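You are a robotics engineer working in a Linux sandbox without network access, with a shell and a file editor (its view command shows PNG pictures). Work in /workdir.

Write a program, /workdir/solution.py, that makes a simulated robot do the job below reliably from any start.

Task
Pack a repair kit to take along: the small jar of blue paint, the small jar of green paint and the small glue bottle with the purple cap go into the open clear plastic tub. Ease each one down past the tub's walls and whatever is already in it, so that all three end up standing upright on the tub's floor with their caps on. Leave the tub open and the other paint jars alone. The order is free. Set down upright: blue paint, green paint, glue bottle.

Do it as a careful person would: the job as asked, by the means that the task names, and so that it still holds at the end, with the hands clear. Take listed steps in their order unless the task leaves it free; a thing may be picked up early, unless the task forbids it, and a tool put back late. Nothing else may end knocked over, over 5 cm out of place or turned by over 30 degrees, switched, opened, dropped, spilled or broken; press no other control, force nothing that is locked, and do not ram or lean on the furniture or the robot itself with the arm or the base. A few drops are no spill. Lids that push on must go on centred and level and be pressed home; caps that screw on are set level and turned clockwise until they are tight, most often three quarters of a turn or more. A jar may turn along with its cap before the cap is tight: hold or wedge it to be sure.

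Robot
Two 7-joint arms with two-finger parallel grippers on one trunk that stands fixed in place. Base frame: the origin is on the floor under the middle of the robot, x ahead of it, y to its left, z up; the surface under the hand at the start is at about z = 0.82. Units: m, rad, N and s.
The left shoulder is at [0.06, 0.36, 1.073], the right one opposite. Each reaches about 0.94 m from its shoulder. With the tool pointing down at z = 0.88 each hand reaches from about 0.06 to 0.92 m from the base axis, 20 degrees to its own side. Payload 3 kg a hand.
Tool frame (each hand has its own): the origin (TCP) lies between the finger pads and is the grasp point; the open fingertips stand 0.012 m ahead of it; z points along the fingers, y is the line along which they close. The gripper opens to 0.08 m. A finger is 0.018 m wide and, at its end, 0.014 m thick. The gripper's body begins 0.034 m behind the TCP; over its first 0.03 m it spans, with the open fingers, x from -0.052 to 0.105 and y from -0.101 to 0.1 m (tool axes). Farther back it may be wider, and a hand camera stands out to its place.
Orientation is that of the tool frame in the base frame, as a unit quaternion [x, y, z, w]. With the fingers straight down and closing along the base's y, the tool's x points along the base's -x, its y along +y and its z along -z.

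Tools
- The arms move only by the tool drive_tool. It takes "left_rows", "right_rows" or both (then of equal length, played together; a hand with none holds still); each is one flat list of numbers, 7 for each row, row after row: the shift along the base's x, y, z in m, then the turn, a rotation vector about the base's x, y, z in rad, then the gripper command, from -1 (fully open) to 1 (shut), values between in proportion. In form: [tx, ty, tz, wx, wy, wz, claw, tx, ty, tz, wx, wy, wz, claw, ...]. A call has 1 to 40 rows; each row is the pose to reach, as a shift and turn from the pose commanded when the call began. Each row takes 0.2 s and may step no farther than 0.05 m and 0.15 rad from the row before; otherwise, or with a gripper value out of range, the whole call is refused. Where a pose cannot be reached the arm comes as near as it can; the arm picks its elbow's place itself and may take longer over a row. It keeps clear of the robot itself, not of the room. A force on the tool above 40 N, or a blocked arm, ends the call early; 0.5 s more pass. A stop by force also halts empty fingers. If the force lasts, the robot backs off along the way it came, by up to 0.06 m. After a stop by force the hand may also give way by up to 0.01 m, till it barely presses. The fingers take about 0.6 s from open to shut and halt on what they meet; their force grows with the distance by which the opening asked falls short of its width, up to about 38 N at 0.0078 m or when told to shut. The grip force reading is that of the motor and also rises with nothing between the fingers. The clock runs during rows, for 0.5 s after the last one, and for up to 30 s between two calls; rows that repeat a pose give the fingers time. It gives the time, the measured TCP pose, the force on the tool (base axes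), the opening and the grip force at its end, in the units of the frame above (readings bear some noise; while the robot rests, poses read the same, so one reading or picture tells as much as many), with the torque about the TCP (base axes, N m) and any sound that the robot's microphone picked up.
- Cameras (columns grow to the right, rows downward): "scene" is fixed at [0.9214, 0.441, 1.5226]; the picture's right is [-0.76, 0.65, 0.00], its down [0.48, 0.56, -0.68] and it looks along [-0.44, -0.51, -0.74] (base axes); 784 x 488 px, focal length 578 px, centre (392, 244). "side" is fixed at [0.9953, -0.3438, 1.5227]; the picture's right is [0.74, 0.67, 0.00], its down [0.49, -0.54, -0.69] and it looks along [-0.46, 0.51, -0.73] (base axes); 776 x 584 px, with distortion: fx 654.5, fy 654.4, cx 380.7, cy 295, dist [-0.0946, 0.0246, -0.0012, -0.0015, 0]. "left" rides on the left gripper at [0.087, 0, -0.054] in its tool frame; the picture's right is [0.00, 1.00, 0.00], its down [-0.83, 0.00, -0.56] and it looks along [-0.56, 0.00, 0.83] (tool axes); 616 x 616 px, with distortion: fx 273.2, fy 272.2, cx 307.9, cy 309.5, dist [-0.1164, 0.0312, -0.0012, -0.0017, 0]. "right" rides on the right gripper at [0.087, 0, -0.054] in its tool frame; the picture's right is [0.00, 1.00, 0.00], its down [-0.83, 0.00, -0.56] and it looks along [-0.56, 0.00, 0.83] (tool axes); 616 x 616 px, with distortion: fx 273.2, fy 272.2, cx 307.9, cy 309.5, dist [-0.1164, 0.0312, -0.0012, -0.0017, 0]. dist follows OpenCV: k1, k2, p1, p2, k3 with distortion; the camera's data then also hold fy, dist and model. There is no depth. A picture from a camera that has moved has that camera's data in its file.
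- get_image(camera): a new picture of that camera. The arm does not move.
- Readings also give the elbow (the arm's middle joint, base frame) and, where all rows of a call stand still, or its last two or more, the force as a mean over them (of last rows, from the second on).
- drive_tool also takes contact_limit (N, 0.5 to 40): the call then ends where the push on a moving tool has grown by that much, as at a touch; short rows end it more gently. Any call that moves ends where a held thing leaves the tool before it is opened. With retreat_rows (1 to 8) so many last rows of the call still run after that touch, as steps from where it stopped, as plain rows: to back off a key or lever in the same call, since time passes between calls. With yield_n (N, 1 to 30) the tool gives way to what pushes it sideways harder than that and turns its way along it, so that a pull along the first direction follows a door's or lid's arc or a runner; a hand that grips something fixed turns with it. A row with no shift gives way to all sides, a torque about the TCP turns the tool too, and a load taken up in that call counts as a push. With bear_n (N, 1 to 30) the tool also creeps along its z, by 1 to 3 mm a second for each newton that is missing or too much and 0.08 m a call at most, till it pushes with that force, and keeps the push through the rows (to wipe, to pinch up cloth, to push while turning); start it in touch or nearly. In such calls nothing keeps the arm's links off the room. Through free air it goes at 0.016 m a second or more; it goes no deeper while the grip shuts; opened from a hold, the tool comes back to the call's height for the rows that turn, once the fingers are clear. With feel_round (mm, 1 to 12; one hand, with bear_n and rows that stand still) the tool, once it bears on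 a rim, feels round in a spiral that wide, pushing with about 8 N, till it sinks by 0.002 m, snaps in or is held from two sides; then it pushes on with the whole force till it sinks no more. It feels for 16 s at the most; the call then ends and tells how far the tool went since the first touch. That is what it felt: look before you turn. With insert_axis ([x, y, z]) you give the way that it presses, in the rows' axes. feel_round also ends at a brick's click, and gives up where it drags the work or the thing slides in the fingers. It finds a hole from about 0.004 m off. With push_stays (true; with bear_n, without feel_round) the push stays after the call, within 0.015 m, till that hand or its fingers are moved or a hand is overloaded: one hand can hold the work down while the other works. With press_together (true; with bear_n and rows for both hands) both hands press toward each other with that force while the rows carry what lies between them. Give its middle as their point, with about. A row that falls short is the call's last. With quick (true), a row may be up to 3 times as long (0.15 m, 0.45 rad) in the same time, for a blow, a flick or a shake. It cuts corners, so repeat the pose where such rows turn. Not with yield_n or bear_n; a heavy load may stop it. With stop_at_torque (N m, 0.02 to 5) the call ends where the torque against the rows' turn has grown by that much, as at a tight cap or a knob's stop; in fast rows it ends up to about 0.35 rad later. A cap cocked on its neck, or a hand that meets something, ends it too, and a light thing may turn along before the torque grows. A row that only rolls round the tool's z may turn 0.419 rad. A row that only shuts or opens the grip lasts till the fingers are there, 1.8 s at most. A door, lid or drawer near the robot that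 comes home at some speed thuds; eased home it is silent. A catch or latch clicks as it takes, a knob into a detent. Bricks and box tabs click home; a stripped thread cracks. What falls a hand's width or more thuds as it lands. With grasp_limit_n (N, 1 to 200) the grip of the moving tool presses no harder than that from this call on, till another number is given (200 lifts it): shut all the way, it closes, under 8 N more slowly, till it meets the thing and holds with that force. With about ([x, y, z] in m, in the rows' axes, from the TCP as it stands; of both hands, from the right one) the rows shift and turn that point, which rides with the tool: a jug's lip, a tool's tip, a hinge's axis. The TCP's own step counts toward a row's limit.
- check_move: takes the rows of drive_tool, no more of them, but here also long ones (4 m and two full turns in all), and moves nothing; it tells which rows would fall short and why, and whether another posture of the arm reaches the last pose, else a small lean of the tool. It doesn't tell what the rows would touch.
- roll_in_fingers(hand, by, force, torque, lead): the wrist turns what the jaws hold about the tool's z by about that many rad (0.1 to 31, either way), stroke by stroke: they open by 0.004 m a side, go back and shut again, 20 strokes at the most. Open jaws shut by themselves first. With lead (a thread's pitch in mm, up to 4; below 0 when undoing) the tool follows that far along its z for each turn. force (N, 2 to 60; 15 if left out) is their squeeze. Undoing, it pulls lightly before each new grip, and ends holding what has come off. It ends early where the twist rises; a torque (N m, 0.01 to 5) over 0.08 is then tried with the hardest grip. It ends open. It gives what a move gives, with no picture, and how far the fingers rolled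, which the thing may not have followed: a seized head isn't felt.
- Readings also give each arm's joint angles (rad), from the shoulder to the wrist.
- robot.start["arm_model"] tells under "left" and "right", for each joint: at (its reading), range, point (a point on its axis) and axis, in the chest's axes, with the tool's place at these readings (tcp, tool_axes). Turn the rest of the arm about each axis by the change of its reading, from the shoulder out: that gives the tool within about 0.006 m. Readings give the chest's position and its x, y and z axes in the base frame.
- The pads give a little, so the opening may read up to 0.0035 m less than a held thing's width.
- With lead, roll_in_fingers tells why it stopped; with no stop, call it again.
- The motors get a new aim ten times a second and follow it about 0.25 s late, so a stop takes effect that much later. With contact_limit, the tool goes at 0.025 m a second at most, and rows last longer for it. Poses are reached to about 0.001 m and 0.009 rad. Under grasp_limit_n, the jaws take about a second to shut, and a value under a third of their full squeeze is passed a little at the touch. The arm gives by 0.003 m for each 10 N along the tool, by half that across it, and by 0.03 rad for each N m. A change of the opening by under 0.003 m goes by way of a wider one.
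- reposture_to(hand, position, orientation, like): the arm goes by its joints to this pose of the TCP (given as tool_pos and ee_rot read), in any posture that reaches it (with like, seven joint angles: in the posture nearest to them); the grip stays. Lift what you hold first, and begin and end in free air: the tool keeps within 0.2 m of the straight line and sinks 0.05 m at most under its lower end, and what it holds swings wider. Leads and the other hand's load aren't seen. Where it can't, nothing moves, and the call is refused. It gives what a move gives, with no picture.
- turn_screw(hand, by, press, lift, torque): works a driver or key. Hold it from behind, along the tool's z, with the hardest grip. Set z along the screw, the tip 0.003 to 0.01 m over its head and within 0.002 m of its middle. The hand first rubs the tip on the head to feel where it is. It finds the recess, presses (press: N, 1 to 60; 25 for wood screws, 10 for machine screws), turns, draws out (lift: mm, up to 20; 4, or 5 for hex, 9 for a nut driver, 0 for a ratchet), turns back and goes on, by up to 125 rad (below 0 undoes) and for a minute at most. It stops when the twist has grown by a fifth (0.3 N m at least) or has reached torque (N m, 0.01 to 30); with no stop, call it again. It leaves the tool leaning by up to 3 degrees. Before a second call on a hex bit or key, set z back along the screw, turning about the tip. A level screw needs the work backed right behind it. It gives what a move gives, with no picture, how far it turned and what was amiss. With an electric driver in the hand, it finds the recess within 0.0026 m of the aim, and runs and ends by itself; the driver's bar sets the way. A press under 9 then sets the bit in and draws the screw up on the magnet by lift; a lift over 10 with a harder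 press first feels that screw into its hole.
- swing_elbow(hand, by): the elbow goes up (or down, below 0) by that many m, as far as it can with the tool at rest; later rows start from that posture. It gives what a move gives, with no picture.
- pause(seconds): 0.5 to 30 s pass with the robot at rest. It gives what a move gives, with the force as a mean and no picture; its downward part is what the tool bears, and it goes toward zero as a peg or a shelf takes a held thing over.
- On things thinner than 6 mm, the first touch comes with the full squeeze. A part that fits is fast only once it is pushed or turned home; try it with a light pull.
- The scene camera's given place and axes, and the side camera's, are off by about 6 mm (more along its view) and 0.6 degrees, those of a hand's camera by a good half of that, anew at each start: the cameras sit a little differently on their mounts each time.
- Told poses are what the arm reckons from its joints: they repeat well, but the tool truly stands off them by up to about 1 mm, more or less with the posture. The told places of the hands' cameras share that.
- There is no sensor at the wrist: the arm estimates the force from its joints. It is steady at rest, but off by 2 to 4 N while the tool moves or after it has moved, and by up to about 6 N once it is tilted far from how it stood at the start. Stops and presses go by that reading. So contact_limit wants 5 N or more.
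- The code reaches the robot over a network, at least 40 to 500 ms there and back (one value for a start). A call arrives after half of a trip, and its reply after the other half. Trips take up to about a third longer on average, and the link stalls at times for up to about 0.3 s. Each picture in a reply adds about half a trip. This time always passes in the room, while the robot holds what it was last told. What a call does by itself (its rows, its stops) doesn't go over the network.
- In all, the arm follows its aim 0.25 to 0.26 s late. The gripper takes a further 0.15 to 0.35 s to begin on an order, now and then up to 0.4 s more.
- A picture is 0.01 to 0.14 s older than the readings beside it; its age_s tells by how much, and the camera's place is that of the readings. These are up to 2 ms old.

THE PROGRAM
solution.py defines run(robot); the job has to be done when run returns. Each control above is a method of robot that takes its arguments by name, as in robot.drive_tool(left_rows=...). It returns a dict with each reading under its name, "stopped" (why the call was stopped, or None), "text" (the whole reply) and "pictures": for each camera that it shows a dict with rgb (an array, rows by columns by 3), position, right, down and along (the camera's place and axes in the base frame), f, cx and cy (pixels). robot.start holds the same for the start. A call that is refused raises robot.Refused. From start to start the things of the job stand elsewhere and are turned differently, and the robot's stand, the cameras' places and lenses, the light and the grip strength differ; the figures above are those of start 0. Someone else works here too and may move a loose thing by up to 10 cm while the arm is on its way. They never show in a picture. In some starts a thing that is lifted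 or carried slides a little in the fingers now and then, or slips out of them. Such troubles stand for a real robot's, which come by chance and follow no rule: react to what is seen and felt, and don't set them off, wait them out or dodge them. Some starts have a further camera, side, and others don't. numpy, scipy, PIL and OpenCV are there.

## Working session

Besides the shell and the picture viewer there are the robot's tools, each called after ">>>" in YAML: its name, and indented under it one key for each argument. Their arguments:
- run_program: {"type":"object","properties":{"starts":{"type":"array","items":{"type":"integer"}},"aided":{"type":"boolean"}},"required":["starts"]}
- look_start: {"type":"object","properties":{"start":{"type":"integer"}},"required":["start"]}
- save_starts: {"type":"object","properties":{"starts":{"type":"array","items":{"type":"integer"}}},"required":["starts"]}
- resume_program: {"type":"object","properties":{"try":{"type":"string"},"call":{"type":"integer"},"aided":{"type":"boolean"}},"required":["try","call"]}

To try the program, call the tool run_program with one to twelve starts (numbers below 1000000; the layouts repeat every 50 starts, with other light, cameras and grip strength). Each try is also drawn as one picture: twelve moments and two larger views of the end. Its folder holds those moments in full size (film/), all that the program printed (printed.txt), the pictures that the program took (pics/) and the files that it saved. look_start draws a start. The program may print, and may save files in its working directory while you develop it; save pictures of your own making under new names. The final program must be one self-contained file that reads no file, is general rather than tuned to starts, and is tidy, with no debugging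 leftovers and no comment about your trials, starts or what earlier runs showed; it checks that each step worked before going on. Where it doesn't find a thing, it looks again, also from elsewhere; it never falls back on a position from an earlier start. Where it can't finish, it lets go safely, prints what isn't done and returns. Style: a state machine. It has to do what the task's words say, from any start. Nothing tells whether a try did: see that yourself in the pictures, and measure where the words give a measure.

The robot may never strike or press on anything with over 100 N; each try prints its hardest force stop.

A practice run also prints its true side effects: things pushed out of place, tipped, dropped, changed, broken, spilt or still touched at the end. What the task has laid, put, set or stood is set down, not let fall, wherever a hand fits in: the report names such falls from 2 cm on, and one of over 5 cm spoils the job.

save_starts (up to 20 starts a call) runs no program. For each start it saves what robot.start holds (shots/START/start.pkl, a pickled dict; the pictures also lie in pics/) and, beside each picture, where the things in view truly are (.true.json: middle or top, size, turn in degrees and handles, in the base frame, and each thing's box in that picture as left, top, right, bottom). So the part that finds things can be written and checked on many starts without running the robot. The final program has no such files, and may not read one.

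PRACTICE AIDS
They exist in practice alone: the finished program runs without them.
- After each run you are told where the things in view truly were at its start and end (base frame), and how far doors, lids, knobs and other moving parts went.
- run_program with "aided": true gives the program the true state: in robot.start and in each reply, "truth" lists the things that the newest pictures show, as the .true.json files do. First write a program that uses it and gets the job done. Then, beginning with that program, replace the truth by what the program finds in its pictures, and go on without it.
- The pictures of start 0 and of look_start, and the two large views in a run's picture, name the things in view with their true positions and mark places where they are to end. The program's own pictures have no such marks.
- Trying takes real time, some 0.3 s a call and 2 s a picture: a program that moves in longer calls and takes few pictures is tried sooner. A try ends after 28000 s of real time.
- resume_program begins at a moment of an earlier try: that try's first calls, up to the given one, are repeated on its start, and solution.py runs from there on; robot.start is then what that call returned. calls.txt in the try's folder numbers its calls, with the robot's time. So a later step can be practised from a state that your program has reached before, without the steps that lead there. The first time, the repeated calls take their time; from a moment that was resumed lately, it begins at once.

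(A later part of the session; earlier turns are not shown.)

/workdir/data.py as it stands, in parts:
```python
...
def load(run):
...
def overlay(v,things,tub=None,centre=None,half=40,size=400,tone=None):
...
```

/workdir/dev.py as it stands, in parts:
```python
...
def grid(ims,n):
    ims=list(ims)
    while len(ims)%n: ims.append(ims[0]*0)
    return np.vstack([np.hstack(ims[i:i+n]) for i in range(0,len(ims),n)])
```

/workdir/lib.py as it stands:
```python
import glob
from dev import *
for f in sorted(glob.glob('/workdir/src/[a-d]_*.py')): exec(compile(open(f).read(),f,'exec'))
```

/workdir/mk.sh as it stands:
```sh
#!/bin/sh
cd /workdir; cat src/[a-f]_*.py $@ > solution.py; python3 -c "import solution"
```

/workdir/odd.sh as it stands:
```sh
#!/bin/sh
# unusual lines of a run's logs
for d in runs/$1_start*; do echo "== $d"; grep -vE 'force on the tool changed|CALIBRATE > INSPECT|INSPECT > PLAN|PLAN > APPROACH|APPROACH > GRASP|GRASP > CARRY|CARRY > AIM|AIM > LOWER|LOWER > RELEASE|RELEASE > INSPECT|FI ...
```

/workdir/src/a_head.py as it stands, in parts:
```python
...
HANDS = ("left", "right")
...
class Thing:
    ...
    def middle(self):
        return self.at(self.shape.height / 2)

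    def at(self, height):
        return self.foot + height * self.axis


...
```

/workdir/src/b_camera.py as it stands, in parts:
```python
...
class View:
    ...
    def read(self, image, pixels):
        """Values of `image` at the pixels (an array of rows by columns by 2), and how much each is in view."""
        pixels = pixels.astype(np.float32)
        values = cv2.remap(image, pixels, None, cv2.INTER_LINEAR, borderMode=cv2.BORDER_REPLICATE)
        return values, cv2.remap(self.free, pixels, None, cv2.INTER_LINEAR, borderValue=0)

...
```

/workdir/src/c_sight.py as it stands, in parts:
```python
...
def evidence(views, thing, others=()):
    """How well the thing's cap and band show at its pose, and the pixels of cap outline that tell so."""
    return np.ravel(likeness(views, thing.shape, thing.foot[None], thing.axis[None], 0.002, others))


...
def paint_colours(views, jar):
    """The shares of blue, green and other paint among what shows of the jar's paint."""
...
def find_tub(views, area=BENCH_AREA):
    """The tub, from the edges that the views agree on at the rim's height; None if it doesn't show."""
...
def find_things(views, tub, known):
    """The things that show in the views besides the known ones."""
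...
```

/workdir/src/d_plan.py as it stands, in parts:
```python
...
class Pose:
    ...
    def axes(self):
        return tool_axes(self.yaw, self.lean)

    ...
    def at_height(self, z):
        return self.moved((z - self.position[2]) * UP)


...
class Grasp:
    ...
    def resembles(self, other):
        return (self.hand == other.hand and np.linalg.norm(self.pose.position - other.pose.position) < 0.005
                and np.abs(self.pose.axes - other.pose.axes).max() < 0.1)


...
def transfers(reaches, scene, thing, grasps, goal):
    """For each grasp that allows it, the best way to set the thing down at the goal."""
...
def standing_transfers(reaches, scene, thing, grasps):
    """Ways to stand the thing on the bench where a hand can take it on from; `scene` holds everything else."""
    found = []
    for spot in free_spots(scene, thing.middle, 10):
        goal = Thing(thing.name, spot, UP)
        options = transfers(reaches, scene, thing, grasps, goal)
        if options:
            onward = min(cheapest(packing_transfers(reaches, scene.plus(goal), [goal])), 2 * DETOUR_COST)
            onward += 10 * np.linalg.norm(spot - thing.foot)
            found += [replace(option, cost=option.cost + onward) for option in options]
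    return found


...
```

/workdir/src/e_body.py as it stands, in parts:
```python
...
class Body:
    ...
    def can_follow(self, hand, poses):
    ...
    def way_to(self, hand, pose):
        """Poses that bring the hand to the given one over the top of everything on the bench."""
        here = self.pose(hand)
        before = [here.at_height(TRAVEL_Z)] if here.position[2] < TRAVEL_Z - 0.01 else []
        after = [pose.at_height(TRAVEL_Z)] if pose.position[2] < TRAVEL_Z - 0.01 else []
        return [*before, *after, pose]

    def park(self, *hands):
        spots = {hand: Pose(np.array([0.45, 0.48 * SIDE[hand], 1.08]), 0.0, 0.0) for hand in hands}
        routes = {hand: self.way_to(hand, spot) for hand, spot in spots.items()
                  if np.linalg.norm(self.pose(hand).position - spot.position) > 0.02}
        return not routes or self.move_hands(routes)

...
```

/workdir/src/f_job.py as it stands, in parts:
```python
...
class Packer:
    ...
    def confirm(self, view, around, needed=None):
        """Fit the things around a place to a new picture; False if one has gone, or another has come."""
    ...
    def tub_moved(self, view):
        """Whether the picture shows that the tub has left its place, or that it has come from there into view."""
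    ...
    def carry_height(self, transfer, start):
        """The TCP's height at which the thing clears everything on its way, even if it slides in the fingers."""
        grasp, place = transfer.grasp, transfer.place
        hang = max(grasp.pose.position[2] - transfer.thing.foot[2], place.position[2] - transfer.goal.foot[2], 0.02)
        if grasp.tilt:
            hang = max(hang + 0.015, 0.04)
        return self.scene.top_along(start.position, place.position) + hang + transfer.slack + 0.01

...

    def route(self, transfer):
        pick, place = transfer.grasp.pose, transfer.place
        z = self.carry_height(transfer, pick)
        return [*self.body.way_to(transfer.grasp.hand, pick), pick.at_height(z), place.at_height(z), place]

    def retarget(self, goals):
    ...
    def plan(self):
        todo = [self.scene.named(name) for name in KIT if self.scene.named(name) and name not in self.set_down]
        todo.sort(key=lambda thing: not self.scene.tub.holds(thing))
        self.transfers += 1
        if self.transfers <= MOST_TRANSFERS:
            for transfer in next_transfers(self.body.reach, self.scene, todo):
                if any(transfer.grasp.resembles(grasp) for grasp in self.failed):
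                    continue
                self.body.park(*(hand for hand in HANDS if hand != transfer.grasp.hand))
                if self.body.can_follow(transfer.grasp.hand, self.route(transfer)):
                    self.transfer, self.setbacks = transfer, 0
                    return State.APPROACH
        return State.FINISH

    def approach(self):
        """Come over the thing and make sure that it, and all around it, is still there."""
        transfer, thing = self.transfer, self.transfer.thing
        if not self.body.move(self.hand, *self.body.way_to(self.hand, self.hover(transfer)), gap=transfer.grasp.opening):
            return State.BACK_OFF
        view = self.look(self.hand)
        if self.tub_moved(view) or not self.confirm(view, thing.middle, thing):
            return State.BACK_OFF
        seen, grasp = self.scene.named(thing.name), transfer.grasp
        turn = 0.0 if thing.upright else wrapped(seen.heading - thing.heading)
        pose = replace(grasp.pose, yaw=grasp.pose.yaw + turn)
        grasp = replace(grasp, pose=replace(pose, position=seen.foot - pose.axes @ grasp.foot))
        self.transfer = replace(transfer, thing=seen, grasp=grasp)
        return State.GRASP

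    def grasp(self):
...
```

```bash
cd /workdir && python3 - <<'E'
def sub(f,a,b,n=1):
    s=open(f).read(); assert s.count(a)>=1,(f,a); open(f,'w').write(s.replace(a,b) if n==0 else s.replace(a,b,n))
f='src/f_job.py'
sub(f,"if self.tub_moved(view) or not self.confirm(view, thing.middle, thing):","if not self.confirm(view, thing.middle, thing):")
sub(f,'''                if any(transfer.grasp.resembles(grasp) for grasp in self.failed):
                    continue
                self.body.park(*(hand for hand in HANDS if hand != transfer.grasp.hand))
                if self.body.can_follow(transfer.grasp.hand, self.route(transfer)):
''','''                if not any(transfer.grasp.resembles(grasp) for grasp in self.failed) and self.ready_for(transfer):
''')
sub(f,'''    def route(self, transfer):
        pick, place = transfer.grasp.pose, transfer.place
        z = self.carry_height(transfer, pick)
        return [*self.body.way_to(transfer.grasp.hand, pick), pick.at_height(z), place.at_height(z), place]
''','''    def ready_for(self, transfer):
        """Take the other hand out of the way; True if the arm can do the transfer from here, or else from its rest."""
        hand, pick, place = transfer.grasp.hand, transfer.grasp.pose, transfer.place
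        z = self.carry_height(transfer, pick)
        for resting_hands in ([other for other in HANDS if other != hand], HANDS):
            self.body.park(*resting_hands)
            if self.body.can_follow(hand, [*self.body.way_to(hand, pick), pick.at_height(z), place.at_height(z), place]):
                return True
        return False
''')
sub('src/d_plan.py','''        options = transfers(reaches, scene, thing, grasps, goal)
        if options:
            stood''','''        options = transfers(reaches, scene, thing, grasps, goal)
        if options and np.linalg.norm(goal.foot - thing.foot) + np.linalg.norm(goal.at(0.06) - thing.at(0.06)) > 0.03:
            stood''')
E
./mk.sh harness.py
```

```text
(no output)
```

>>> run_program:
  starts: [13,14,15,16,17,18,19,20,21,22,23,24]
  aided: true

```text
start 13: the program ran to its end; ended at 120 s after 62 calls; force stops 0; side effects: none; picture: runs/013_start13/film.png
truly, at the start (base frame, m): slate blue paint pot middle [0.75, 0.25, 0.845], turned -90.0 degrees; carry box top [0.769, 0.095, 0.824], turned -88.0 degrees; moss green paint pot middle [0.75, -0.13, 0.845], turned -90.0 degrees; super glue bottle middle [0.71, -0.23, 0.862], turned -90.0 degrees; super glue cap middle [0.71, -0.23, 0.892], turned -90.0 degrees; moss green pot lid middle [0.75, -0.13, 0.868], turned -90.0 degrees; yellow ochre pot lid middle [0.71, 0.35, 0.868], turned -90.0 degrees; slate blue pot lid middle [0.75, 0.25, 0.868], turned -90.0 degrees; yellow ochre paint pot middle [0.71, 0.35, 0.845], turned -90.0 degrees; storage tub middle [0.769, 0.095, 0.85], turned -88.0 degrees
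truly, at the end (base frame, m): slate blue paint pot middle [0.768, 0.097, 0.849], turned -100.0 degrees; carry box top [0.769, 0.095, 0.824], turned -88.0 degrees; moss green paint pot middle [0.767, 0.137, 0.849], turned -140.0 degrees; super glue bottle middle [0.771, 0.054, 0.866], turned -60.0 degrees; yellow ochre pot lid middle [0.71, 0.35, 0.868], turned -90.0 degrees; lid middle [0.73, -0.5, 0.833], turned -90.0 degrees; yellow ochre paint pot middle [0.71, 0.35, 0.845], turned -90.0 degrees
truly, parts that move: primer spray button slides from 0 (shut) to 3 (open) mm: -0 at the start, -0 to -0 on the way, -0 at the end
All three stand in the tub.

start 14: the program ran to its end; ended at 127 s after 63 calls; force stops 0; side effects: none; picture: runs/013_start14/film.png
truly, at the start (base frame, m): slate blue paint pot middle [0.8, 0.25, 0.845], turned -90.0 degrees; carry box top [0.706, 0.0, 0.824], turned 129.0 degrees; moss green paint pot middle [0.8, -0.13, 0.845], turned -90.0 degrees; super glue bottle middle [0.76, -0.23, 0.862], turned -90.0 degrees; super glue cap middle [0.76, -0.23, 0.892], turned -90.0 degrees; slate blue pot lid middle [0.8, 0.25, 0.868], turned -90.0 degrees; moss green pot lid middle [0.8, -0.13, 0.868], turned -90.0 degrees; yellow ochre pot lid middle [0.76, 0.35, 0.868], turned -90.0 degrees; yellow ochre paint pot middle [0.76, 0.35, 0.845], turned -90.0 degrees; storage tub middle [0.706, 0.0, 0.85], turned 129.0 degrees; lid middle [0.78, -0.5, 0.833], turned -90.0 degrees; pigment dish middle [0.95, -0.24, 0.826], turned -90.0 degrees
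truly, at the end (base frame, m): slate blue paint pot middle [0.678, 0.033, 0.849], turned -130.0 degrees; carry box top [0.706, 0.0, 0.824], turned 129.0 degrees; moss green paint pot middle [0.706, 0.0, 0.849], turned -120.0 degrees; super glue bottle middle [0.73, -0.034, 0.866], turned -110.0 degrees; yellow ochre pot lid middle [0.76, 0.35, 0.868], turned -90.0 degrees; lid middle [0.78, -0.5, 0.833], turned -90.0 degrees; yellow ochre paint pot middle [0.76, 0.35, 0.845], turned -90.0 degrees
truly, parts that move: primer spray button slides from 0 (shut) to 3 (open) mm: -0 at the start, -0 to -0 on the way, -0 at the end
All three stand in the tub.

start 15: the program ran to its end; ended at 124 s after 62 calls; force stops 0; side effects: none; picture: runs/013_start15/film.png
truly, at the start (base frame, m): slate blue paint pot middle [0.8, 0.3, 0.845], turned -90.0 degrees; carry box top [0.715, 0.195, 0.824], turned -178.0 degrees; moss green paint pot middle [0.8, -0.08, 0.845], turned -90.0 degrees; super glue bottle middle [0.76, -0.18, 0.862], turned -90.0 degrees; super glue cap middle [0.76, -0.18, 0.892], turned -90.0 degrees; storage tub middle [0.715, 0.195, 0.85], turned -178.0 degrees; yellow ochre pot lid middle [0.76, 0.4, 0.868], turned -90.0 degrees; slate blue pot lid middle [0.8, 0.3, 0.868], turned -90.0 degrees; yellow ochre paint pot middle [0.76, 0.4, 0.845], turned -90.0 degrees; moss green pot lid middle [0.8, -0.08, 0.868], turned -90.0 degrees
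truly, at the end (base frame, m): slate blue paint pot middle [0.716, 0.195, 0.849], turned -120.0 degrees; carry box top [0.715, 0.195, 0.824], turned -178.0 degrees; moss green paint pot middle [0.756, 0.196, 0.849], turned -50.0 degrees; super glue bottle middle [0.673, 0.193, 0.866], turned -60.0 degrees; yellow ochre pot lid middle [0.76, 0.4, 0.868], turned -90.0 degrees; yellow ochre paint pot middle [0.76, 0.4, 0.845], turned -90.0 degrees; super glue cap middle [0.673, 0.193, 0.896], turned -60.0 degrees; lid middle [0.78, -0.45, 0.833], turned -90.0 degrees; slate blue pot lid middle [0.716, 0.195, 0.872], turned -120.0 degrees
truly, parts that move: primer spray button slides from 0 (shut) to 3 (open) mm: -0 at the start, -0 to -0 on the way, -0 at the end
All three stand in the tub.

start 16: the program ran to its end; ended at 380 s after 195 calls; force stops 1, the hardest at 40 N; side effects: none; picture: runs/013_start16/film.png
truly, at the start (base frame, m): slate blue paint pot middle [0.7, 0.3, 0.845], turned -90.0 degrees; carry box top [0.729, 0.075, 0.824], turned -177.0 degrees; moss green paint pot middle [0.7, -0.08, 0.845], turned -90.0 degrees; super glue bottle middle [0.66, -0.18, 0.862], turned -90.0 degrees; yellow ochre pot lid middle [0.66, 0.4, 0.868], turned -90.0 degrees; super glue cap middle [0.66, -0.18, 0.892], turned -90.0 degrees; slate blue pot lid middle [0.7, 0.3, 0.868], turned -90.0 degrees; yellow ochre paint pot middle [0.66, 0.4, 0.845], turned -90.0 degrees; moss green pot lid middle [0.7, -0.08, 0.868], turned -90.0 degrees; pigment dish middle [0.85, -0.19, 0.826], turned -90.0 degrees; storage tub middle [0.729, 0.075, 0.85], turned -177.0 degrees; lid middle [0.68, -0.45, 0.833], turned -90.0 degrees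; primer spray button middle [0.88, -0.485, 0.972], slid to -0.0 (shut 0.0, open 0.003)
truly, at the end (base frame, m): slate blue paint pot middle [0.729, 0.077, 0.849], turned -120.0 degrees; carry box top [0.729, 0.076, 0.824], turned -177.0 degrees; moss green paint pot middle [0.77, 0.079, 0.849], turned -143.0 degrees; super glue bottle middle [0.688, 0.073, 0.866], turned -70.0 degrees; yellow ochre pot lid middle [0.66, 0.4, 0.868], turned -90.0 degrees; yellow ochre paint pot middle [0.66, 0.4, 0.845], turned -90.0 degrees; lid middle [0.68, -0.45, 0.833], turned -90.0 degrees; primer spray button middle [0.88, -0.485, 0.972], slid to -0.0 (shut 0.0, open 0.003)
truly, parts that move: primer spray button slides from 0 (shut) to 3 (open) mm: -0 at the start, -0 to -0 on the way, -0 at the end; mixer power key slides from 0 (shut) to 2 (open) mm: -0 at the start, -0 to -0 on the way, -0 at the end
All three stand in the tub.

start 17: the program ran to its end; ended at 133 s after 62 calls; force stops 0; side effects: none; picture: runs/013_start17/film.png
truly, at the start (base frame, m): slate blue paint pot middle [0.75, 0.3, 0.845], turned -90.0 degrees; carry box top [0.745, 0.008, 0.824], turned 9.0 degrees; moss green paint pot middle [0.75, -0.08, 0.845], turned -90.0 degrees; super glue bottle middle [0.71, -0.18, 0.862], turned -90.0 degrees; super glue cap middle [0.71, -0.18, 0.892], turned -90.0 degrees; slate blue pot lid middle [0.75, 0.3, 0.868], turned -90.0 degrees; yellow ochre pot lid middle [0.71, 0.4, 0.868], turned -90.0 degrees; moss green pot lid middle [0.75, -0.08, 0.868], turned -90.0 degrees; lid middle [0.73, -0.45, 0.833], turned -90.0 degrees; yellow ochre paint pot middle [0.71, 0.4, 0.845], turned -90.0 degrees; storage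 tub middle [0.745, 0.008, 0.85], turned 9.0 degrees
truly, at the end (base frame, m): slate blue paint pot middle [0.744, 0.008, 0.849], turned -130.0 degrees; carry box top [0.745, 0.008, 0.824], turned 8.0 degrees; moss green paint pot middle [0.702, 0.004, 0.849], turned -150.0 degrees; super glue bottle middle [0.787, 0.014, 0.866], turned -80.0 degrees; yellow ochre pot lid middle [0.71, 0.4, 0.868], turned -90.0 degrees; yellow ochre paint pot middle [0.71, 0.4, 0.845], turned -90.0 degrees; lid middle [0.73, -0.45, 0.833], turned -90.0 degrees
truly, parts that move: primer spray button slides from 0 (shut) to 3 (open) mm: -0 at the start, -0 to -0 on the way, -0 at the end
All three stand in the tub.

start 18: the program ran to its end; ended at 239 s after 107 calls; force stops 0; side effects: none; picture: runs/013_start18/film.png
truly, at the start (base frame, m): slate blue paint pot middle [0.8, 0.25, 0.845], turned -90.0 degrees; carry box top [0.783, 0.014, 0.824], turned -60.0 degrees; moss green paint pot middle [0.8, -0.13, 0.845], turned -90.0 degrees; super glue bottle middle [0.76, -0.23, 0.862], turned -90.0 degrees; super glue cap middle [0.76, -0.23, 0.892], turned -90.0 degrees; moss green pot lid middle [0.8, -0.13, 0.868], turned -90.0 degrees; yellow ochre pot lid middle [0.76, 0.35, 0.868], turned -90.0 degrees; lid middle [0.78, -0.5, 0.833], turned -90.0 degrees; slate blue pot lid middle [0.8, 0.25, 0.868], turned -90.0 degrees; yellow ochre paint pot middle [0.76, 0.35, 0.845], turned -90.0 degrees; storage tub middle [0.783, 0.014, 0.85], turned -60.0 degrees; pigment dish middle [0.95, -0.24, 0.826], turned -90.0 degrees
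truly, at the end (base frame, m): slate blue paint pot middle [0.762, 0.051, 0.849], turned 149.0 degrees; carry box top [0.783, 0.013, 0.824], turned -60.0 degrees; moss green paint pot middle [0.784, 0.013, 0.849], turned -130.0 degrees; super glue bottle middle [0.802, -0.024, 0.866], turned -41.0 degrees; yellow ochre pot lid middle [0.76, 0.35, 0.868], turned -90.0 degrees; lid middle [0.78, -0.5, 0.833], turned -90.0 degrees; yellow ochre paint pot middle [0.76, 0.35, 0.845], turned -90.0 degrees
truly, parts that move: height gauge head slides from 0 (shut) to 95 (open) mm: 60 at the start, 60 to 60 on the way, 60 at the end; primer spray button slides from 0 (shut) to 3 (open) mm: -0 at the start, -0 to -0 on the way, -0 at the end
All three stand in the tub.

start 19: the program ran to its end; ended at 121 s after 62 calls; force stops 0; side effects: none; picture: runs/013_start19/film.png
truly, at the start (base frame, m): slate blue paint pot middle [0.8, 0.2, 0.845], turned -90.0 degrees; carry box top [0.759, 0.053, 0.824], turned -156.0 degrees; moss green paint pot middle [0.8, -0.18, 0.845], turned -90.0 degrees; super glue bottle middle [0.76, -0.28, 0.862], turned -90.0 degrees; yellow ochre pot lid middle [0.76, 0.3, 0.868], turned -90.0 degrees; slate blue pot lid middle [0.8, 0.2, 0.868], turned -90.0 degrees; yellow ochre paint pot middle [0.76, 0.3, 0.845], turned -90.0 degrees; super glue cap middle [0.76, -0.28, 0.892], turned -90.0 degrees; storage tub middle [0.759, 0.053, 0.85], turned -156.0 degrees; moss green pot lid middle [0.8, -0.18, 0.868], turned -90.0 degrees
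truly, at the end (base frame, m): slate blue paint pot middle [0.758, 0.054, 0.849], turned -101.0 degrees; carry box top [0.758, 0.054, 0.824], turned -157.0 degrees; moss green paint pot middle [0.722, 0.04, 0.849], turned -80.0 degrees; super glue bottle middle [0.797, 0.07, 0.866], turned -60.0 degrees; yellow ochre pot lid middle [0.76, 0.3, 0.868], turned -90.0 degrees; lid middle [0.78, -0.55, 0.833], turned -90.0 degrees; yellow ochre paint pot middle [0.76, 0.3, 0.845], turned -90.0 degrees
truly, parts that move: primer spray button slides from 0 (shut) to 3 (open) mm: -0 at the start, -0 to -0 on the way, -0 at the end
All three stand in the tub.

start 20: the program ran to its end; ended at 122 s after 62 calls; force stops 0; side effects: none; picture: runs/013_start20/film.png
truly, at the start (base frame, m): slate blue paint pot middle [0.8, 0.2, 0.845], turned -90.0 degrees; carry box top [0.7, 0.01, 0.824], turned -96.0 degrees; moss green paint pot middle [0.8, -0.18, 0.845], turned -90.0 degrees; super glue bottle middle [0.76, -0.28, 0.862], turned -90.0 degrees; yellow ochre pot lid middle [0.76, 0.3, 0.868], turned -90.0 degrees; super glue cap middle [0.76, -0.28, 0.892], turned -90.0 degrees; yellow ochre paint pot middle [0.76, 0.3, 0.845], turned -90.0 degrees; slate blue pot lid middle [0.8, 0.2, 0.868], turned -90.0 degrees; moss green pot lid middle [0.8, -0.18, 0.868], turned -90.0 degrees; storage tub middle [0.7, 0.01, 0.85], turned -96.0 degrees; lid middle [0.78, -0.55, 0.833], turned -90.0 degrees; pigment dish middle [0.95, -0.29, 0.826], turned -90.0 degrees; rusty model barrier middle [0.95, 0.46, 0.829], turned -90.0 degrees
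truly, at the end (base frame, m): slate blue paint pot middle [0.698, 0.011, 0.849], turned -99.0 degrees; carry box top [0.699, 0.011, 0.824], turned -95.0 degrees; moss green paint pot middle [0.702, 0.053, 0.849], turned -19.0 degrees; super glue bottle middle [0.694, -0.033, 0.866], turned -50.0 degrees; yellow ochre pot lid middle [0.76, 0.3, 0.868], turned -90.0 degrees; lid middle [0.78, -0.55, 0.833], turned -90.0 degrees; yellow ochre paint pot middle [0.76, 0.3, 0.845], turned -90.0 degrees
All three stand in the tub.

start 21: the program ran to its end; ended at 136 s after 64 calls; force stops 0; side effects: none; picture: runs/013_start21/film.png
truly, at the start (base frame, m): slate blue paint pot middle [0.8, 0.25, 0.845], turned -90.0 degrees; carry box top [0.709, -0.019, 0.824], turned -6.0 degrees; moss green paint pot middle [0.8, -0.13, 0.845], turned -90.0 degrees; super glue bottle middle [0.76, -0.23, 0.862], turned -90.0 degrees; yellow ochre pot lid middle [0.76, 0.35, 0.868], turned -90.0 degrees; slate blue pot lid middle [0.8, 0.25, 0.868], turned -90.0 degrees; yellow ochre paint pot middle [0.76, 0.35, 0.845], turned -90.0 degrees; super glue cap middle [0.76, -0.23, 0.892], turned -90.0 degrees; storage tub middle [0.709, -0.019, 0.85], turned -6.0 degrees
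truly, at the end (base frame, m): slate blue paint pot middle [0.708, -0.02, 0.849], turned -130.0 degrees; carry box top [0.709, -0.019, 0.824], turned -6.0 degrees; moss green paint pot middle [0.752, -0.024, 0.849], turned -111.0 degrees; super glue bottle middle [0.667, -0.017, 0.866], turned -70.0 degrees; yellow ochre pot lid middle [0.76, 0.35, 0.868], turned -90.0 degrees; lid middle [0.78, -0.5, 0.833], turned -90.0 degrees; yellow ochre paint pot middle [0.76, 0.35, 0.845], turned -90.0 degrees
truly, parts that move: primer spray button slides from 0 (shut) to 3 (open) mm: -0 at the start, -0 to -0 on the way, -0 at the end
All three stand in the tub.

start 22: the program ran to its end; ended at 190 s after 96 calls; force stops 0; side effects: none; picture: runs/013_start22/film.png
truly, at the start (base frame, m): slate blue paint pot middle [0.7, 0.25, 0.845], turned -90.0 degrees; carry box top [0.721, 0.073, 0.824], turned -110.0 degrees; moss green paint pot middle [0.7, -0.13, 0.845], turned -90.0 degrees; super glue bottle middle [0.66, -0.23, 0.862], turned -90.0 degrees; super glue cap middle [0.66, -0.23, 0.892], turned -90.0 degrees; slate blue pot lid middle [0.7, 0.25, 0.868], turned -90.0 degrees; yellow ochre pot lid middle [0.66, 0.35, 0.868], turned -90.0 degrees; moss green pot lid middle [0.7, -0.13, 0.868], turned -90.0 degrees; yellow ochre paint pot middle [0.66, 0.35, 0.845], turned -90.0 degrees; storage tub middle [0.721, 0.073, 0.85], turned -110.0 degrees; pencil middle [0.94, 0.315, 0.824], turned 2.0 degrees; lid middle [0.68, -0.5, 0.833], turned -90.0 degrees; pigment dish middle [0.85, -0.24, 0.826], turned -90.0 degrees; rusty model barrier middle [0.85, 0.51, 0.829], turned -90.0 degrees; glued barrier rail middle [0.94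, 0.109, 0.836], turned -106.0 degrees
truly, at the end (base frame, m): slate blue paint pot middle [0.721, 0.069, 0.849], turned 22.0 degrees; carry box top [0.722, 0.07, 0.824], turned -110.0 degrees; moss green paint pot middle [0.707, 0.031, 0.849], turned -40.0 degrees; super glue bottle middle [0.735, 0.109, 0.866], turned -60.0 degrees; yellow ochre pot lid middle [0.66, 0.35, 0.868], turned -90.0 degrees; lid middle [0.68, -0.5, 0.833], turned -90.0 degrees; yellow ochre paint pot middle [0.66, 0.35, 0.845], turned -90.0 degrees; primer spray button middle [0.88, -0.535, 0.972], slid to -0.0 (shut 0.0, open 0.003)
truly, parts that move: primer spray button slides from 0 (shut) to 3 (open) mm: -0 at the start, -0 to -0 on the way, -0 at the end
All three stand in the tub.

start 23: the program ran to its end; ended at 127 s after 62 calls; force stops 0; side effects: none; picture: runs/013_start23/film.png
truly, at the start (base frame, m): slate blue paint pot middle [0.75, 0.25, 0.845], turned -90.0 degrees; carry box top [0.756, 0.122, 0.824], turned -95.0 degrees; moss green paint pot middle [0.75, -0.13, 0.845], turned -90.0 degrees; super glue bottle middle [0.71, -0.23, 0.862], turned -90.0 degrees; super glue cap middle [0.71, -0.23, 0.892], turned -90.0 degrees; moss green pot lid middle [0.75, -0.13, 0.868], turned -90.0 degrees; yellow ochre pot lid middle [0.71, 0.35, 0.868], turned -90.0 degrees; yellow ochre paint pot middle [0.71, 0.35, 0.845], turned -90.0 degrees; slate blue pot lid middle [0.75, 0.25, 0.868], turned -90.0 degrees; lid middle [0.73, -0.5, 0.833], turned -90.0 degrees; storage tub middle [0.756, 0.122, 0.85], turned -95.0 degrees
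truly, at the end (base frame, m): slate blue paint pot middle [0.754, 0.123, 0.849], turned -50.0 degrees; carry box top [0.756, 0.122, 0.824], turned -95.0 degrees; moss green paint pot middle [0.757, 0.162, 0.849], turned -140.0 degrees; super glue bottle middle [0.75, 0.08, 0.866], turned -70.0 degrees; yellow ochre pot lid middle [0.71, 0.35, 0.868], turned -90.0 degrees; lid middle [0.73, -0.5, 0.833], turned -90.0 degrees; yellow ochre paint pot middle [0.71, 0.35, 0.845], turned -90.0 degrees
truly, parts that move: primer spray button slides from 0 (shut) to 3 (open) mm: -0 at the start, -0 to -0 on the way, -0 at the end
All three stand in the tub.

start 24: the program ran to its end; ended at 139 s after 62 calls; force stops 0; side effects: none; picture: runs/013_start24/film.png
truly, at the start (base frame, m): slate blue paint pot middle [0.75, 0.3, 0.845], turned -90.0 degrees; carry box top [0.654, 0.162, 0.824], turned 18.0 degrees; moss green paint pot middle [0.75, -0.08, 0.845], turned -90.0 degrees; super glue bottle middle [0.71, -0.18, 0.862], turned -90.0 degrees; super glue cap middle [0.71, -0.18, 0.892], turned -90.0 degrees; moss green pot lid middle [0.75, -0.08, 0.868], turned -90.0 degrees; storage tub middle [0.654, 0.162, 0.85], turned 18.0 degrees; yellow ochre pot lid middle [0.71, 0.4, 0.868], turned -90.0 degrees; slate blue pot lid middle [0.75, 0.3, 0.868], turned -90.0 degrees; yellow ochre paint pot middle [0.71, 0.4, 0.845], turned -90.0 degrees; pigment dish middle [0.9, -0.19, 0.826], turned -90.0 degrees; lid middle [0.73, -0.45, 0.833], turned -90.0 degrees
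truly, at the end (base frame, m): slate blue paint pot middle [0.692, 0.175, 0.849], turned -70.0 degrees; carry box top [0.654, 0.162, 0.824], turned 18.0 degrees; moss green paint pot middle [0.614, 0.148, 0.849], turned -90.0 degrees; super glue bottle middle [0.653, 0.161, 0.866], turned -70.0 degrees; yellow ochre pot lid middle [0.71, 0.4, 0.868], turned -90.0 degrees; yellow ochre paint pot middle [0.71, 0.4, 0.845], turned -90.0 degrees; lid middle [0.73, -0.45, 0.833], turned -90.0 degrees; super glue cap middle [0.653, 0.161, 0.896], turned -70.0 degrees; moss green pot lid middle [0.614, 0.148, 0.872], turned -90.0 degrees; slate blue pot lid middle [0.692, 0.175, 0.872], turned -70.0 degrees; storage tub middle [0.654, 0.162, 0.85], turned 18.0 degrees
truly, parts that move: primer spray button slides from 0 (shut) to 3 (open) mm: -0 at the start, -0 to -0 on the way, -0 at the end
All three stand in the tub.
```

```bash
cd /workdir; ./odd.sh 013 | grep -v '^==.*start1[3-5]' | cut -c1-190 | awk '!/check:/ || c++<6'; grep -v 'check\|AIM\|force on the tool changed' runs/013_start16/log.txt | cut -c1-180 | sed -n 8,70p
```

```text
== runs/013_start16
38.5    check: right hand would fall short: row 14, 15, 16 (row 14: the arm is stretched; short by 0.016 m and 0.227 rad; another posture of the arm reaches the last pose
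38.5    check: right hand would fall short: row 14, 15, 16 (row 14: the arm is stretched; short by 0.016 m and 0.227 rad; another posture of the arm reaches the last pose
38.5    stop stopped in row 15 (right hand): the force on the tool passed its limit [0.8624, -0.4775, 0.9544] [0.6, 0.8, -0.4] 0.0521
42.6 APPROACH > BACK_OFF #11 cpu0.0 
44.1 BACK_OFF > SEARCH #11 cpu0.0 
49.4 SEARCH > INSPECT #15 cpu1.6 tub[0.728 0.077]5 gre[ 0.699 -0.079] glu[ 0.659 -0.179] blu[0.7 0.3] oth[0.659 0.4  ]
100.2    stop stopped in row 8 (right hand): the held thing left the tool; the comma [0.7004, -0.0793, 0.9564] [-0.8, -0.4, -0.7] 0.0
102.8 CARRY > BACK_OFF #20 cpu0.0 
104.3 BACK_OFF > SEARCH #20 cpu0.0 
109.6 SEARCH > INSPECT #24 cpu1.7 tub[0.729 0.077]5 glu[ 0.659 -0.179] blu[0.729 0.077] oth[0.659 0.4  ] gre[ 0.679 -0.   ]t90h100
126.7 APPROACH > BACK_OFF #26 cpu0.2 
129.4 BACK_OFF > SEARCH #26 cpu0.0 
135.3 SEARCH > INSPECT #30 cpu1.2 tub[0.729 0.077]5 glu[ 0.659 -0.179] blu[0.729 0.077] gre[ 0.679 -0.   ]t90h100 oth[0.659 0.399]
142.1 INSPECT > SEARCH #31 cpu0.1 tub[0.73  0.076]3 glu[ 0.659 -0.179] blu[0.729 0.077] gre[ 0.679 -0.   ]t90h100 oth[0.659 0.399]
147.9 SEARCH > INSPECT #35 cpu1.2 tub[0.729 0.077]5 glu[ 0.659 -0.179] blu[0.729 0.077] gre[ 0.679 -0.   ]t90h100 oth[0.659 0.4  ]
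192.1 RELEASE > PLAN #39 cpu0.2 
197.6 APPROACH > BACK_OFF #40 cpu0.1 
200.3 BACK_OFF > SEARCH #40 cpu0.0 
206.8 SEARCH > INSPECT #44 cpu1.0 tub[0.728 0.077]4 glu[ 0.659 -0.179] blu[0.729 0.078] gre[ 0.719 -0.111]t90h87 oth[0.659 0.4  ]
246.8 RELEASE > PLAN #48 cpu0.2 
256.2    !moved green paint [0.611, -0.111, 0.837] -> [0.609, -0.113, 0.837] yaw 177.0 tilt 90
281.9 RELEASE > PLAN #51 cpu0.2 
297.6    stop stopped in row 8 (left hand): the held thing left the tool; the comman [0.5941, -0.1489, 0.9469] [-1.3, 1.0, -0.5] 0.0
299.8 CARRY > BACK_OFF #52 cpu0.0 
301.4 BACK_OFF > SEARCH #52 cpu0.0 
307.5 SEARCH > INSPECT #56 cpu1.1 tub[0.728 0.077]4 glu[ 0.659 -0.179] blu[0.729 0.077] gre[ 0.588 -0.151] oth[0.659 0.4  ]
== runs/013_start17
== runs/013_start18
47.0    stop stopped in row 8 (left hand): the held thing left the tool; the comman [0.8004, 0.2493, 0.9542] [0.1, 0.9, -0.7] 0.0
49.4 CARRY > BACK_OFF #12 cpu0.0 
51.0 BACK_OFF > SEARCH #12 cpu0.0 
57.2 SEARCH > INSPECT #16 cpu1.5 tub[0.781 0.014]120 gre[ 0.8   -0.129] glu[ 0.761 -0.229] oth[0.76  0.349] blu[0.815 0.301]t90h69 oth[0.636 0.594]t90h-128
101.2 RELEASE > PLAN #20 cpu0.2 
135.2 RELEASE > PLAN #23 cpu0.2 
== runs/013_start19
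81.0    !moved tub [0.759, 0.053, 0.85] -> [0.758, 0.054, 0.85] yaw -157.0 tilt 0
== runs/013_start20
83.3    !moved tub [0.7, 0.01, 0.85] -> [0.699, 0.011, 0.85] yaw -95.0 tilt 0
== runs/013_start21
== runs/013_start22
41.8    !slid blue paint [ 87.   8. 119.] was [ 0. -0. 27.] tilt 90 gap 0.0 tcp [0.7186, 0.081, 0.9558] t 44.2
41.8    !moved tub [0.721, 0.073, 0.85] -> [0.722, 0.07, 0.85] yaw -110.0 tilt 0
41.8    stop stopped in row 8 (left hand): the held thing left the tool; the comman [0.7186, 0.081, 0.9558] [1.0, -1.0, 0.1] 0.0
44.2 CARRY > BACK_OFF #12 cpu0.0 
45.5 BACK_OFF > SEARCH #12 cpu0.0 
50.4 SEARCH > INSPECT #16 cpu1.4 tub[0.719 0.07 ]70 gre[ 0.699 -0.131] glu[ 0.659 -0.231] oth[0.66  0.349] blu[0.639 0.117]t90h-145
71.7    !moved blue paint [0.639, 0.118, 0.837] -> [0.642, 0.118, 0.837] yaw -58.0 tilt 90
94.6 RELEASE > PLAN #20 cpu0.2 
== runs/013_start23
== runs/013_start24
56.6 INSPECT > PLAN #16 cpu0.2 tub[0.73  0.076]4 gre[ 0.699 -0.079] glu[ 0.659 -0.179] blu[0.7 0.3] oth[0.659 0.4  ]
56.6 PLAN > APPROACH #16 cpu1.7 blue paint left c1.5 h0.048 open0.052 pick[354.   0.] place[324.   0.] goal[0.73  0.076 0.824] tilt0
61.8 APPROACH > GRASP #17 cpu0.2 
68.0 GRASP > CARRY #17 cpu0.0 gap 0.0307 dz 0.1 in hand None
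79.4 LOWER > RELEASE #18 cpu0.0 gap 0.0307 dz 0.3 in hand [ 1. -0. 27.]
82.7 RELEASE > INSPECT #18 cpu0.0 
85.0 INSPECT > PLAN #19 cpu0.2 tub[0.73  0.076]4 gre[ 0.699 -0.079] glu[ 0.659 -0.179] oth[0.661 0.401] blu[0.729 0.076]
89.5 PLAN > APPROACH #19 cpu0.4 green paint right c1.4 h0.048 open0.052 pick[24.  0.] place[4. 0.] goal[0.688 0.073 0.824] tilt0
94.0 APPROACH > GRASP #20 cpu0.2 
100.2 GRASP > CARRY #20 cpu0.0 gap 0.031 dz -0.2 in hand None
100.2    stop stopped in row 8 (right hand): the held thing left the tool; the comma [0.7004, -0.0793, 0.9564] [-0.8, -0.4, -0.7] 0.0
102.8 CARRY > BACK_OFF #20 cpu0.0 
104.3 BACK_OFF > SEARCH #20 cpu0.0 
109.6 SEARCH > INSPECT #24 cpu1.7 tub[0.729 0.077]5 glu[ 0.659 -0.179] blu[0.729 0.077] oth[0.659 0.4  ] gre[ 0.679 -0.   ]t90h100
116.9 INSPECT > PLAN #25 cpu0.2 tub[0.73  0.076]3 glu[ 0.659 -0.179] blu[0.73  0.076] oth[0.659 0.4  ] gre[0.682 0.001]t90h106
121.8 PLAN > APPROACH #25 cpu0.9 green paint right c14.1 h0.022 open0.054 pick[286. -30.] place[ 90. -30.] goal[ 0.61  -0.013  0.837] tilt90
126.7 APPROACH > BACK_OFF #26 cpu0.2 
129.4 BACK_OFF > SEARCH #26 cpu0.0 
135.3 SEARCH > INSPECT #30 cpu1.2 tub[0.729 0.077]5 glu[ 0.659 -0.179] blu[0.729 0.077] gre[ 0.679 -0.   ]t90h100 oth[0.659 0.399]
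142.1 INSPECT > SEARCH #31 cpu0.1 tub[0.73  0.076]3 glu[ 0.659 -0.179] blu[0.729 0.077] gre[ 0.679 -0.   ]t90h100 oth[0.659 0.399]
147.9 SEARCH > INSPECT #35 cpu1.2 tub[0.729 0.077]5 glu[ 0.659 -0.179] blu[0.729 0.077] gre[ 0.679 -0.   ]t90h100 oth[0.659 0.4  ]
154.7 INSPECT > PLAN #36 cpu0.2 tub[0.73  0.076]3 glu[ 0.659 -0.179] blu[0.729 0.076] gre[0.682 0.001]t90h106 oth[0.659 0.4  ]
159.8 PLAN > APPROACH #36 cpu1.0 green paint right c16.6 h0.022 open0.054 pick[106.  20.] place[90. 20.] goal[ 0.72  -0.136  0.837] tilt90
164.8 APPROACH > GRASP #37 cpu0.2 
171.1 GRASP > CARRY #37 cpu0.0 gap 0.0327 dz 0.0 in hand None
185.6 LOWER > RELEASE #38 cpu0.0 gap 0.0327 dz -0.1 in hand [-1.  0.  6.]
192.1 RELEASE > PLAN #39 cpu0.2 
192.1 PLAN > APPROACH #39 cpu1.6 green paint right c8.9 h0.048 open0.052 pick[ 89. -40.] place[33. 50.] goal[ 0.74 -0.07  0.82] tilt0
197.6 APPROACH > BACK_OFF #40 cpu0.1 
200.3 BACK_OFF > SEARCH #40 cpu0.0 
206.8 SEARCH > INSPECT #44 cpu1.0 tub[0.728 0.077]4 glu[ 0.659 -0.179] blu[0.729 0.078] gre[ 0.719 -0.111]t90h87 oth[0.659 0.4  ]
213.4 INSPECT > PLAN #45 cpu0.2 tub[0.729 0.076]3 glu[ 0.659 -0.179] blu[0.729 0.077] gre[ 0.719 -0.111]t90h87 oth[0.659 0.4  ]
219.6 PLAN > APPROACH #45 cpu2.1 green paint right c8.2 h0.048 open0.052 pick[87.  0.] place[90.  0.] goal[ 0.61  -0.136  0.837] tilt90
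224.2 APPROACH > GRASP #46 cpu0.2 
231.4 GRASP > CARRY #46 cpu0.0 gap 0.0307 dz -0.4 in hand None
241.0 LOWER > RELEASE #47 cpu0.0 gap 0.0307 dz -0.5 in hand [22.  0.  5.]
246.8 RELEASE > PLAN #48 cpu0.2 
246.8 PLAN > APPROACH #48 cpu1.8 green paint right c7.5 h0.048 open0.052 pick[ 89. -45.] place[23. 45.] goal[ 0.59 -0.15  0.82] tilt0
252.6 APPROACH > GRASP #49 cpu0.2 
256.2    !moved green paint [0.611, -0.111, 0.837] -> [0.609, -0.113, 0.837] yaw 177.0 tilt 90
259.2 GRASP > CARRY #49 cpu0.0 gap 0.0307 dz 0.1 in hand None
275.6 LOWER > RELEASE #50 cpu0.0 gap 0.0307 dz 3.0 in hand [16.  1. 23.]
281.9 RELEASE > PLAN #51 cpu0.2 
285.8 PLAN > APPROACH #51 cpu0.4 green paint left c0.9 h0.048 open0.052 pick[323.   0.] place[3. 0.] goal[0.771 0.079 0.824] tilt0
291.1 APPROACH > GRASP #52 cpu0.2 
297.6 GRASP > CARRY #52 cpu0.0 gap 0.0307 dz 0.3 in hand None
297.6    stop stopped in row 8 (left hand): the held thing left the tool; the comman [0.5941, -0.1489, 0.9469] [-1.3, 1.0, -0.5] 0.0
299.8 CARRY > BACK_OFF #52 cpu0.0 
301.4 BACK_OFF > SEARCH #52 cpu0.0 
307.5 SEARCH > INSPECT #56 cpu1.1 tub[0.728 0.077]4 glu[ 0.659 -0.179] blu[0.729 0.077] gre[ 0.588 -0.151] oth[0.659 0.4  ]
314.2 INSPECT > PLAN #57 cpu0.2 tub[0.729 0.077]3 glu[ 0.659 -0.179] blu[0.729 0.078] gre[ 0.588 -0.151] oth[0.659 0.4  ]
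314.2 PLAN > APPROACH #57 cpu0.3 green paint left c1.0 h0.048 open0.052 pick[313.   0.] place[3. 0.] goal[0.771 0.079 0.824] tilt0
318.2 APPROACH > GRASP #58 cpu0.1 
324.4 GRASP > CARRY #58 cpu0.0 gap 0.0307 dz 0.1 in hand None
336.2 LOWER > RELEASE #59 cpu0.0 gap 0.0307 dz 0.0 in hand [ 2. -1. 27.]
339.4 RELEASE > INSPECT #59 cpu0.0 
341.6 INSPECT > PLAN #60 cpu0.2 tub[0.729 0.076]3 glu[ 0.659 -0.179] blu[0.729 0.078] oth[0.659 0.4  ] gre[0.77  0.079]
345.8 PLAN > APPROACH #60 cpu0.1 glue bottle right c0.1 h0.066 open0.040 pick[13.  0.] place[33.  0.] goal[0.687 0.074 0.824] tilt0
349.4 APPROACH > GRASP #61 cpu0.2 
355.8 GRASP > CARRY #61 cpu0.0 gap 0.0198 dz 0.3 in hand None
369.3 LOWER > RELEASE #62 cpu0.0 gap 0.0198 dz 0.0 in hand [-0.  0. 27.]
373.1 RELEASE > INSPECT #62 cpu0.0 
375.4 INSPECT > PLAN #63 cpu0.2 tub[0.727 0.075]3 blu[0.729 0.078] oth[0.659 0.4  ] gre[0.769 0.08 ] glu[0.687 0.074]
```

```bash
cd /workdir && head -8 runs/013_start16/log.txt | cut -c1-250; cat > t_x.py <<'E'
from data import *
V,M=load('/workdir/runs/013_start16'); g=V[:10]; tub=find_tub(g); T=find_things(g,tub,[])
for t in T: print(t.name,t.middle.round(3),round(t.tilt,2),evidence(g,t).round(2),paint_colours(g,t).round(2))
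ims=[overlay(v,T,tub,v.origin+v.axes[:,2],308,616) for v in (V[1],V[3],V[9],V[25],V[30],V[39])]
cv2.imwrite('v/a.png',grid(ims,3))
E
python3 t_x.py
```

```text
15.4 CALIBRATE > INSPECT #10 cpu11.0 tub[0.729 0.077]4 oth[0.661 0.401] gre[ 0.699 -0.079] oth[0.7 0.3] blu[ 0.882 -0.49 ]t90h147 glu[ 0.659 -0.179]
32.2 INSPECT > PLAN #11 cpu0.2 tub[0.73  0.075]3 oth[0.661 0.401] gre[ 0.699 -0.079] oth[0.7 0.3] blu[ 0.882 -0.49 ]t90h147 glu[ 0.659 -0.179]
38.5    check: right hand would fall short: row 14, 15, 16 (row 14: the arm is stretched; short by 0.016 m and 0.227 rad; another posture of the arm reaches the last pose)
38.5    check: right hand would fall short: row 14, 15, 16 (row 14: the arm is stretched; short by 0.016 m and 0.227 rad; another posture of the arm reaches the last pose)
38.5 PLAN > APPROACH #11 cpu2.1 blue paint right c13.0 h0.048 open0.052 pick[327.  27.] place[283. -63.] goal[ 0.74 -0.3   0.82] tilt0
38.5    stop stopped in row 15 (right hand): the force on the tool passed its limit [0.8624, -0.4775, 0.9544] [0.6, 0.8, -0.4] 0.0521
42.6 APPROACH > BACK_OFF #11 cpu0.0 
44.1 BACK_OFF > SEARCH #11 cpu0.0 
other paint [0.661 0.401 0.846] 0.0 [  0.9    0.54 219.07] [0.   0.   0.98]
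green paint [ 0.699 -0.079  0.846] 0.0 [  0.95   0.3  452.78] [0.   0.98 0.  ]
other paint [0.7   0.3   0.846] 0.0 [  0.93   0.04 315.  ] [0.92 0.   0.  ]
blue paint [ 0.882 -0.49   0.837] 1.57 [  0.56   0.08 117.14] [0.97 0.   0.  ]
glue bottle [ 0.659 -0.179  0.864] 0.0 [  0.75   0.32 348.26] [0.58 0.   0.  ]
```

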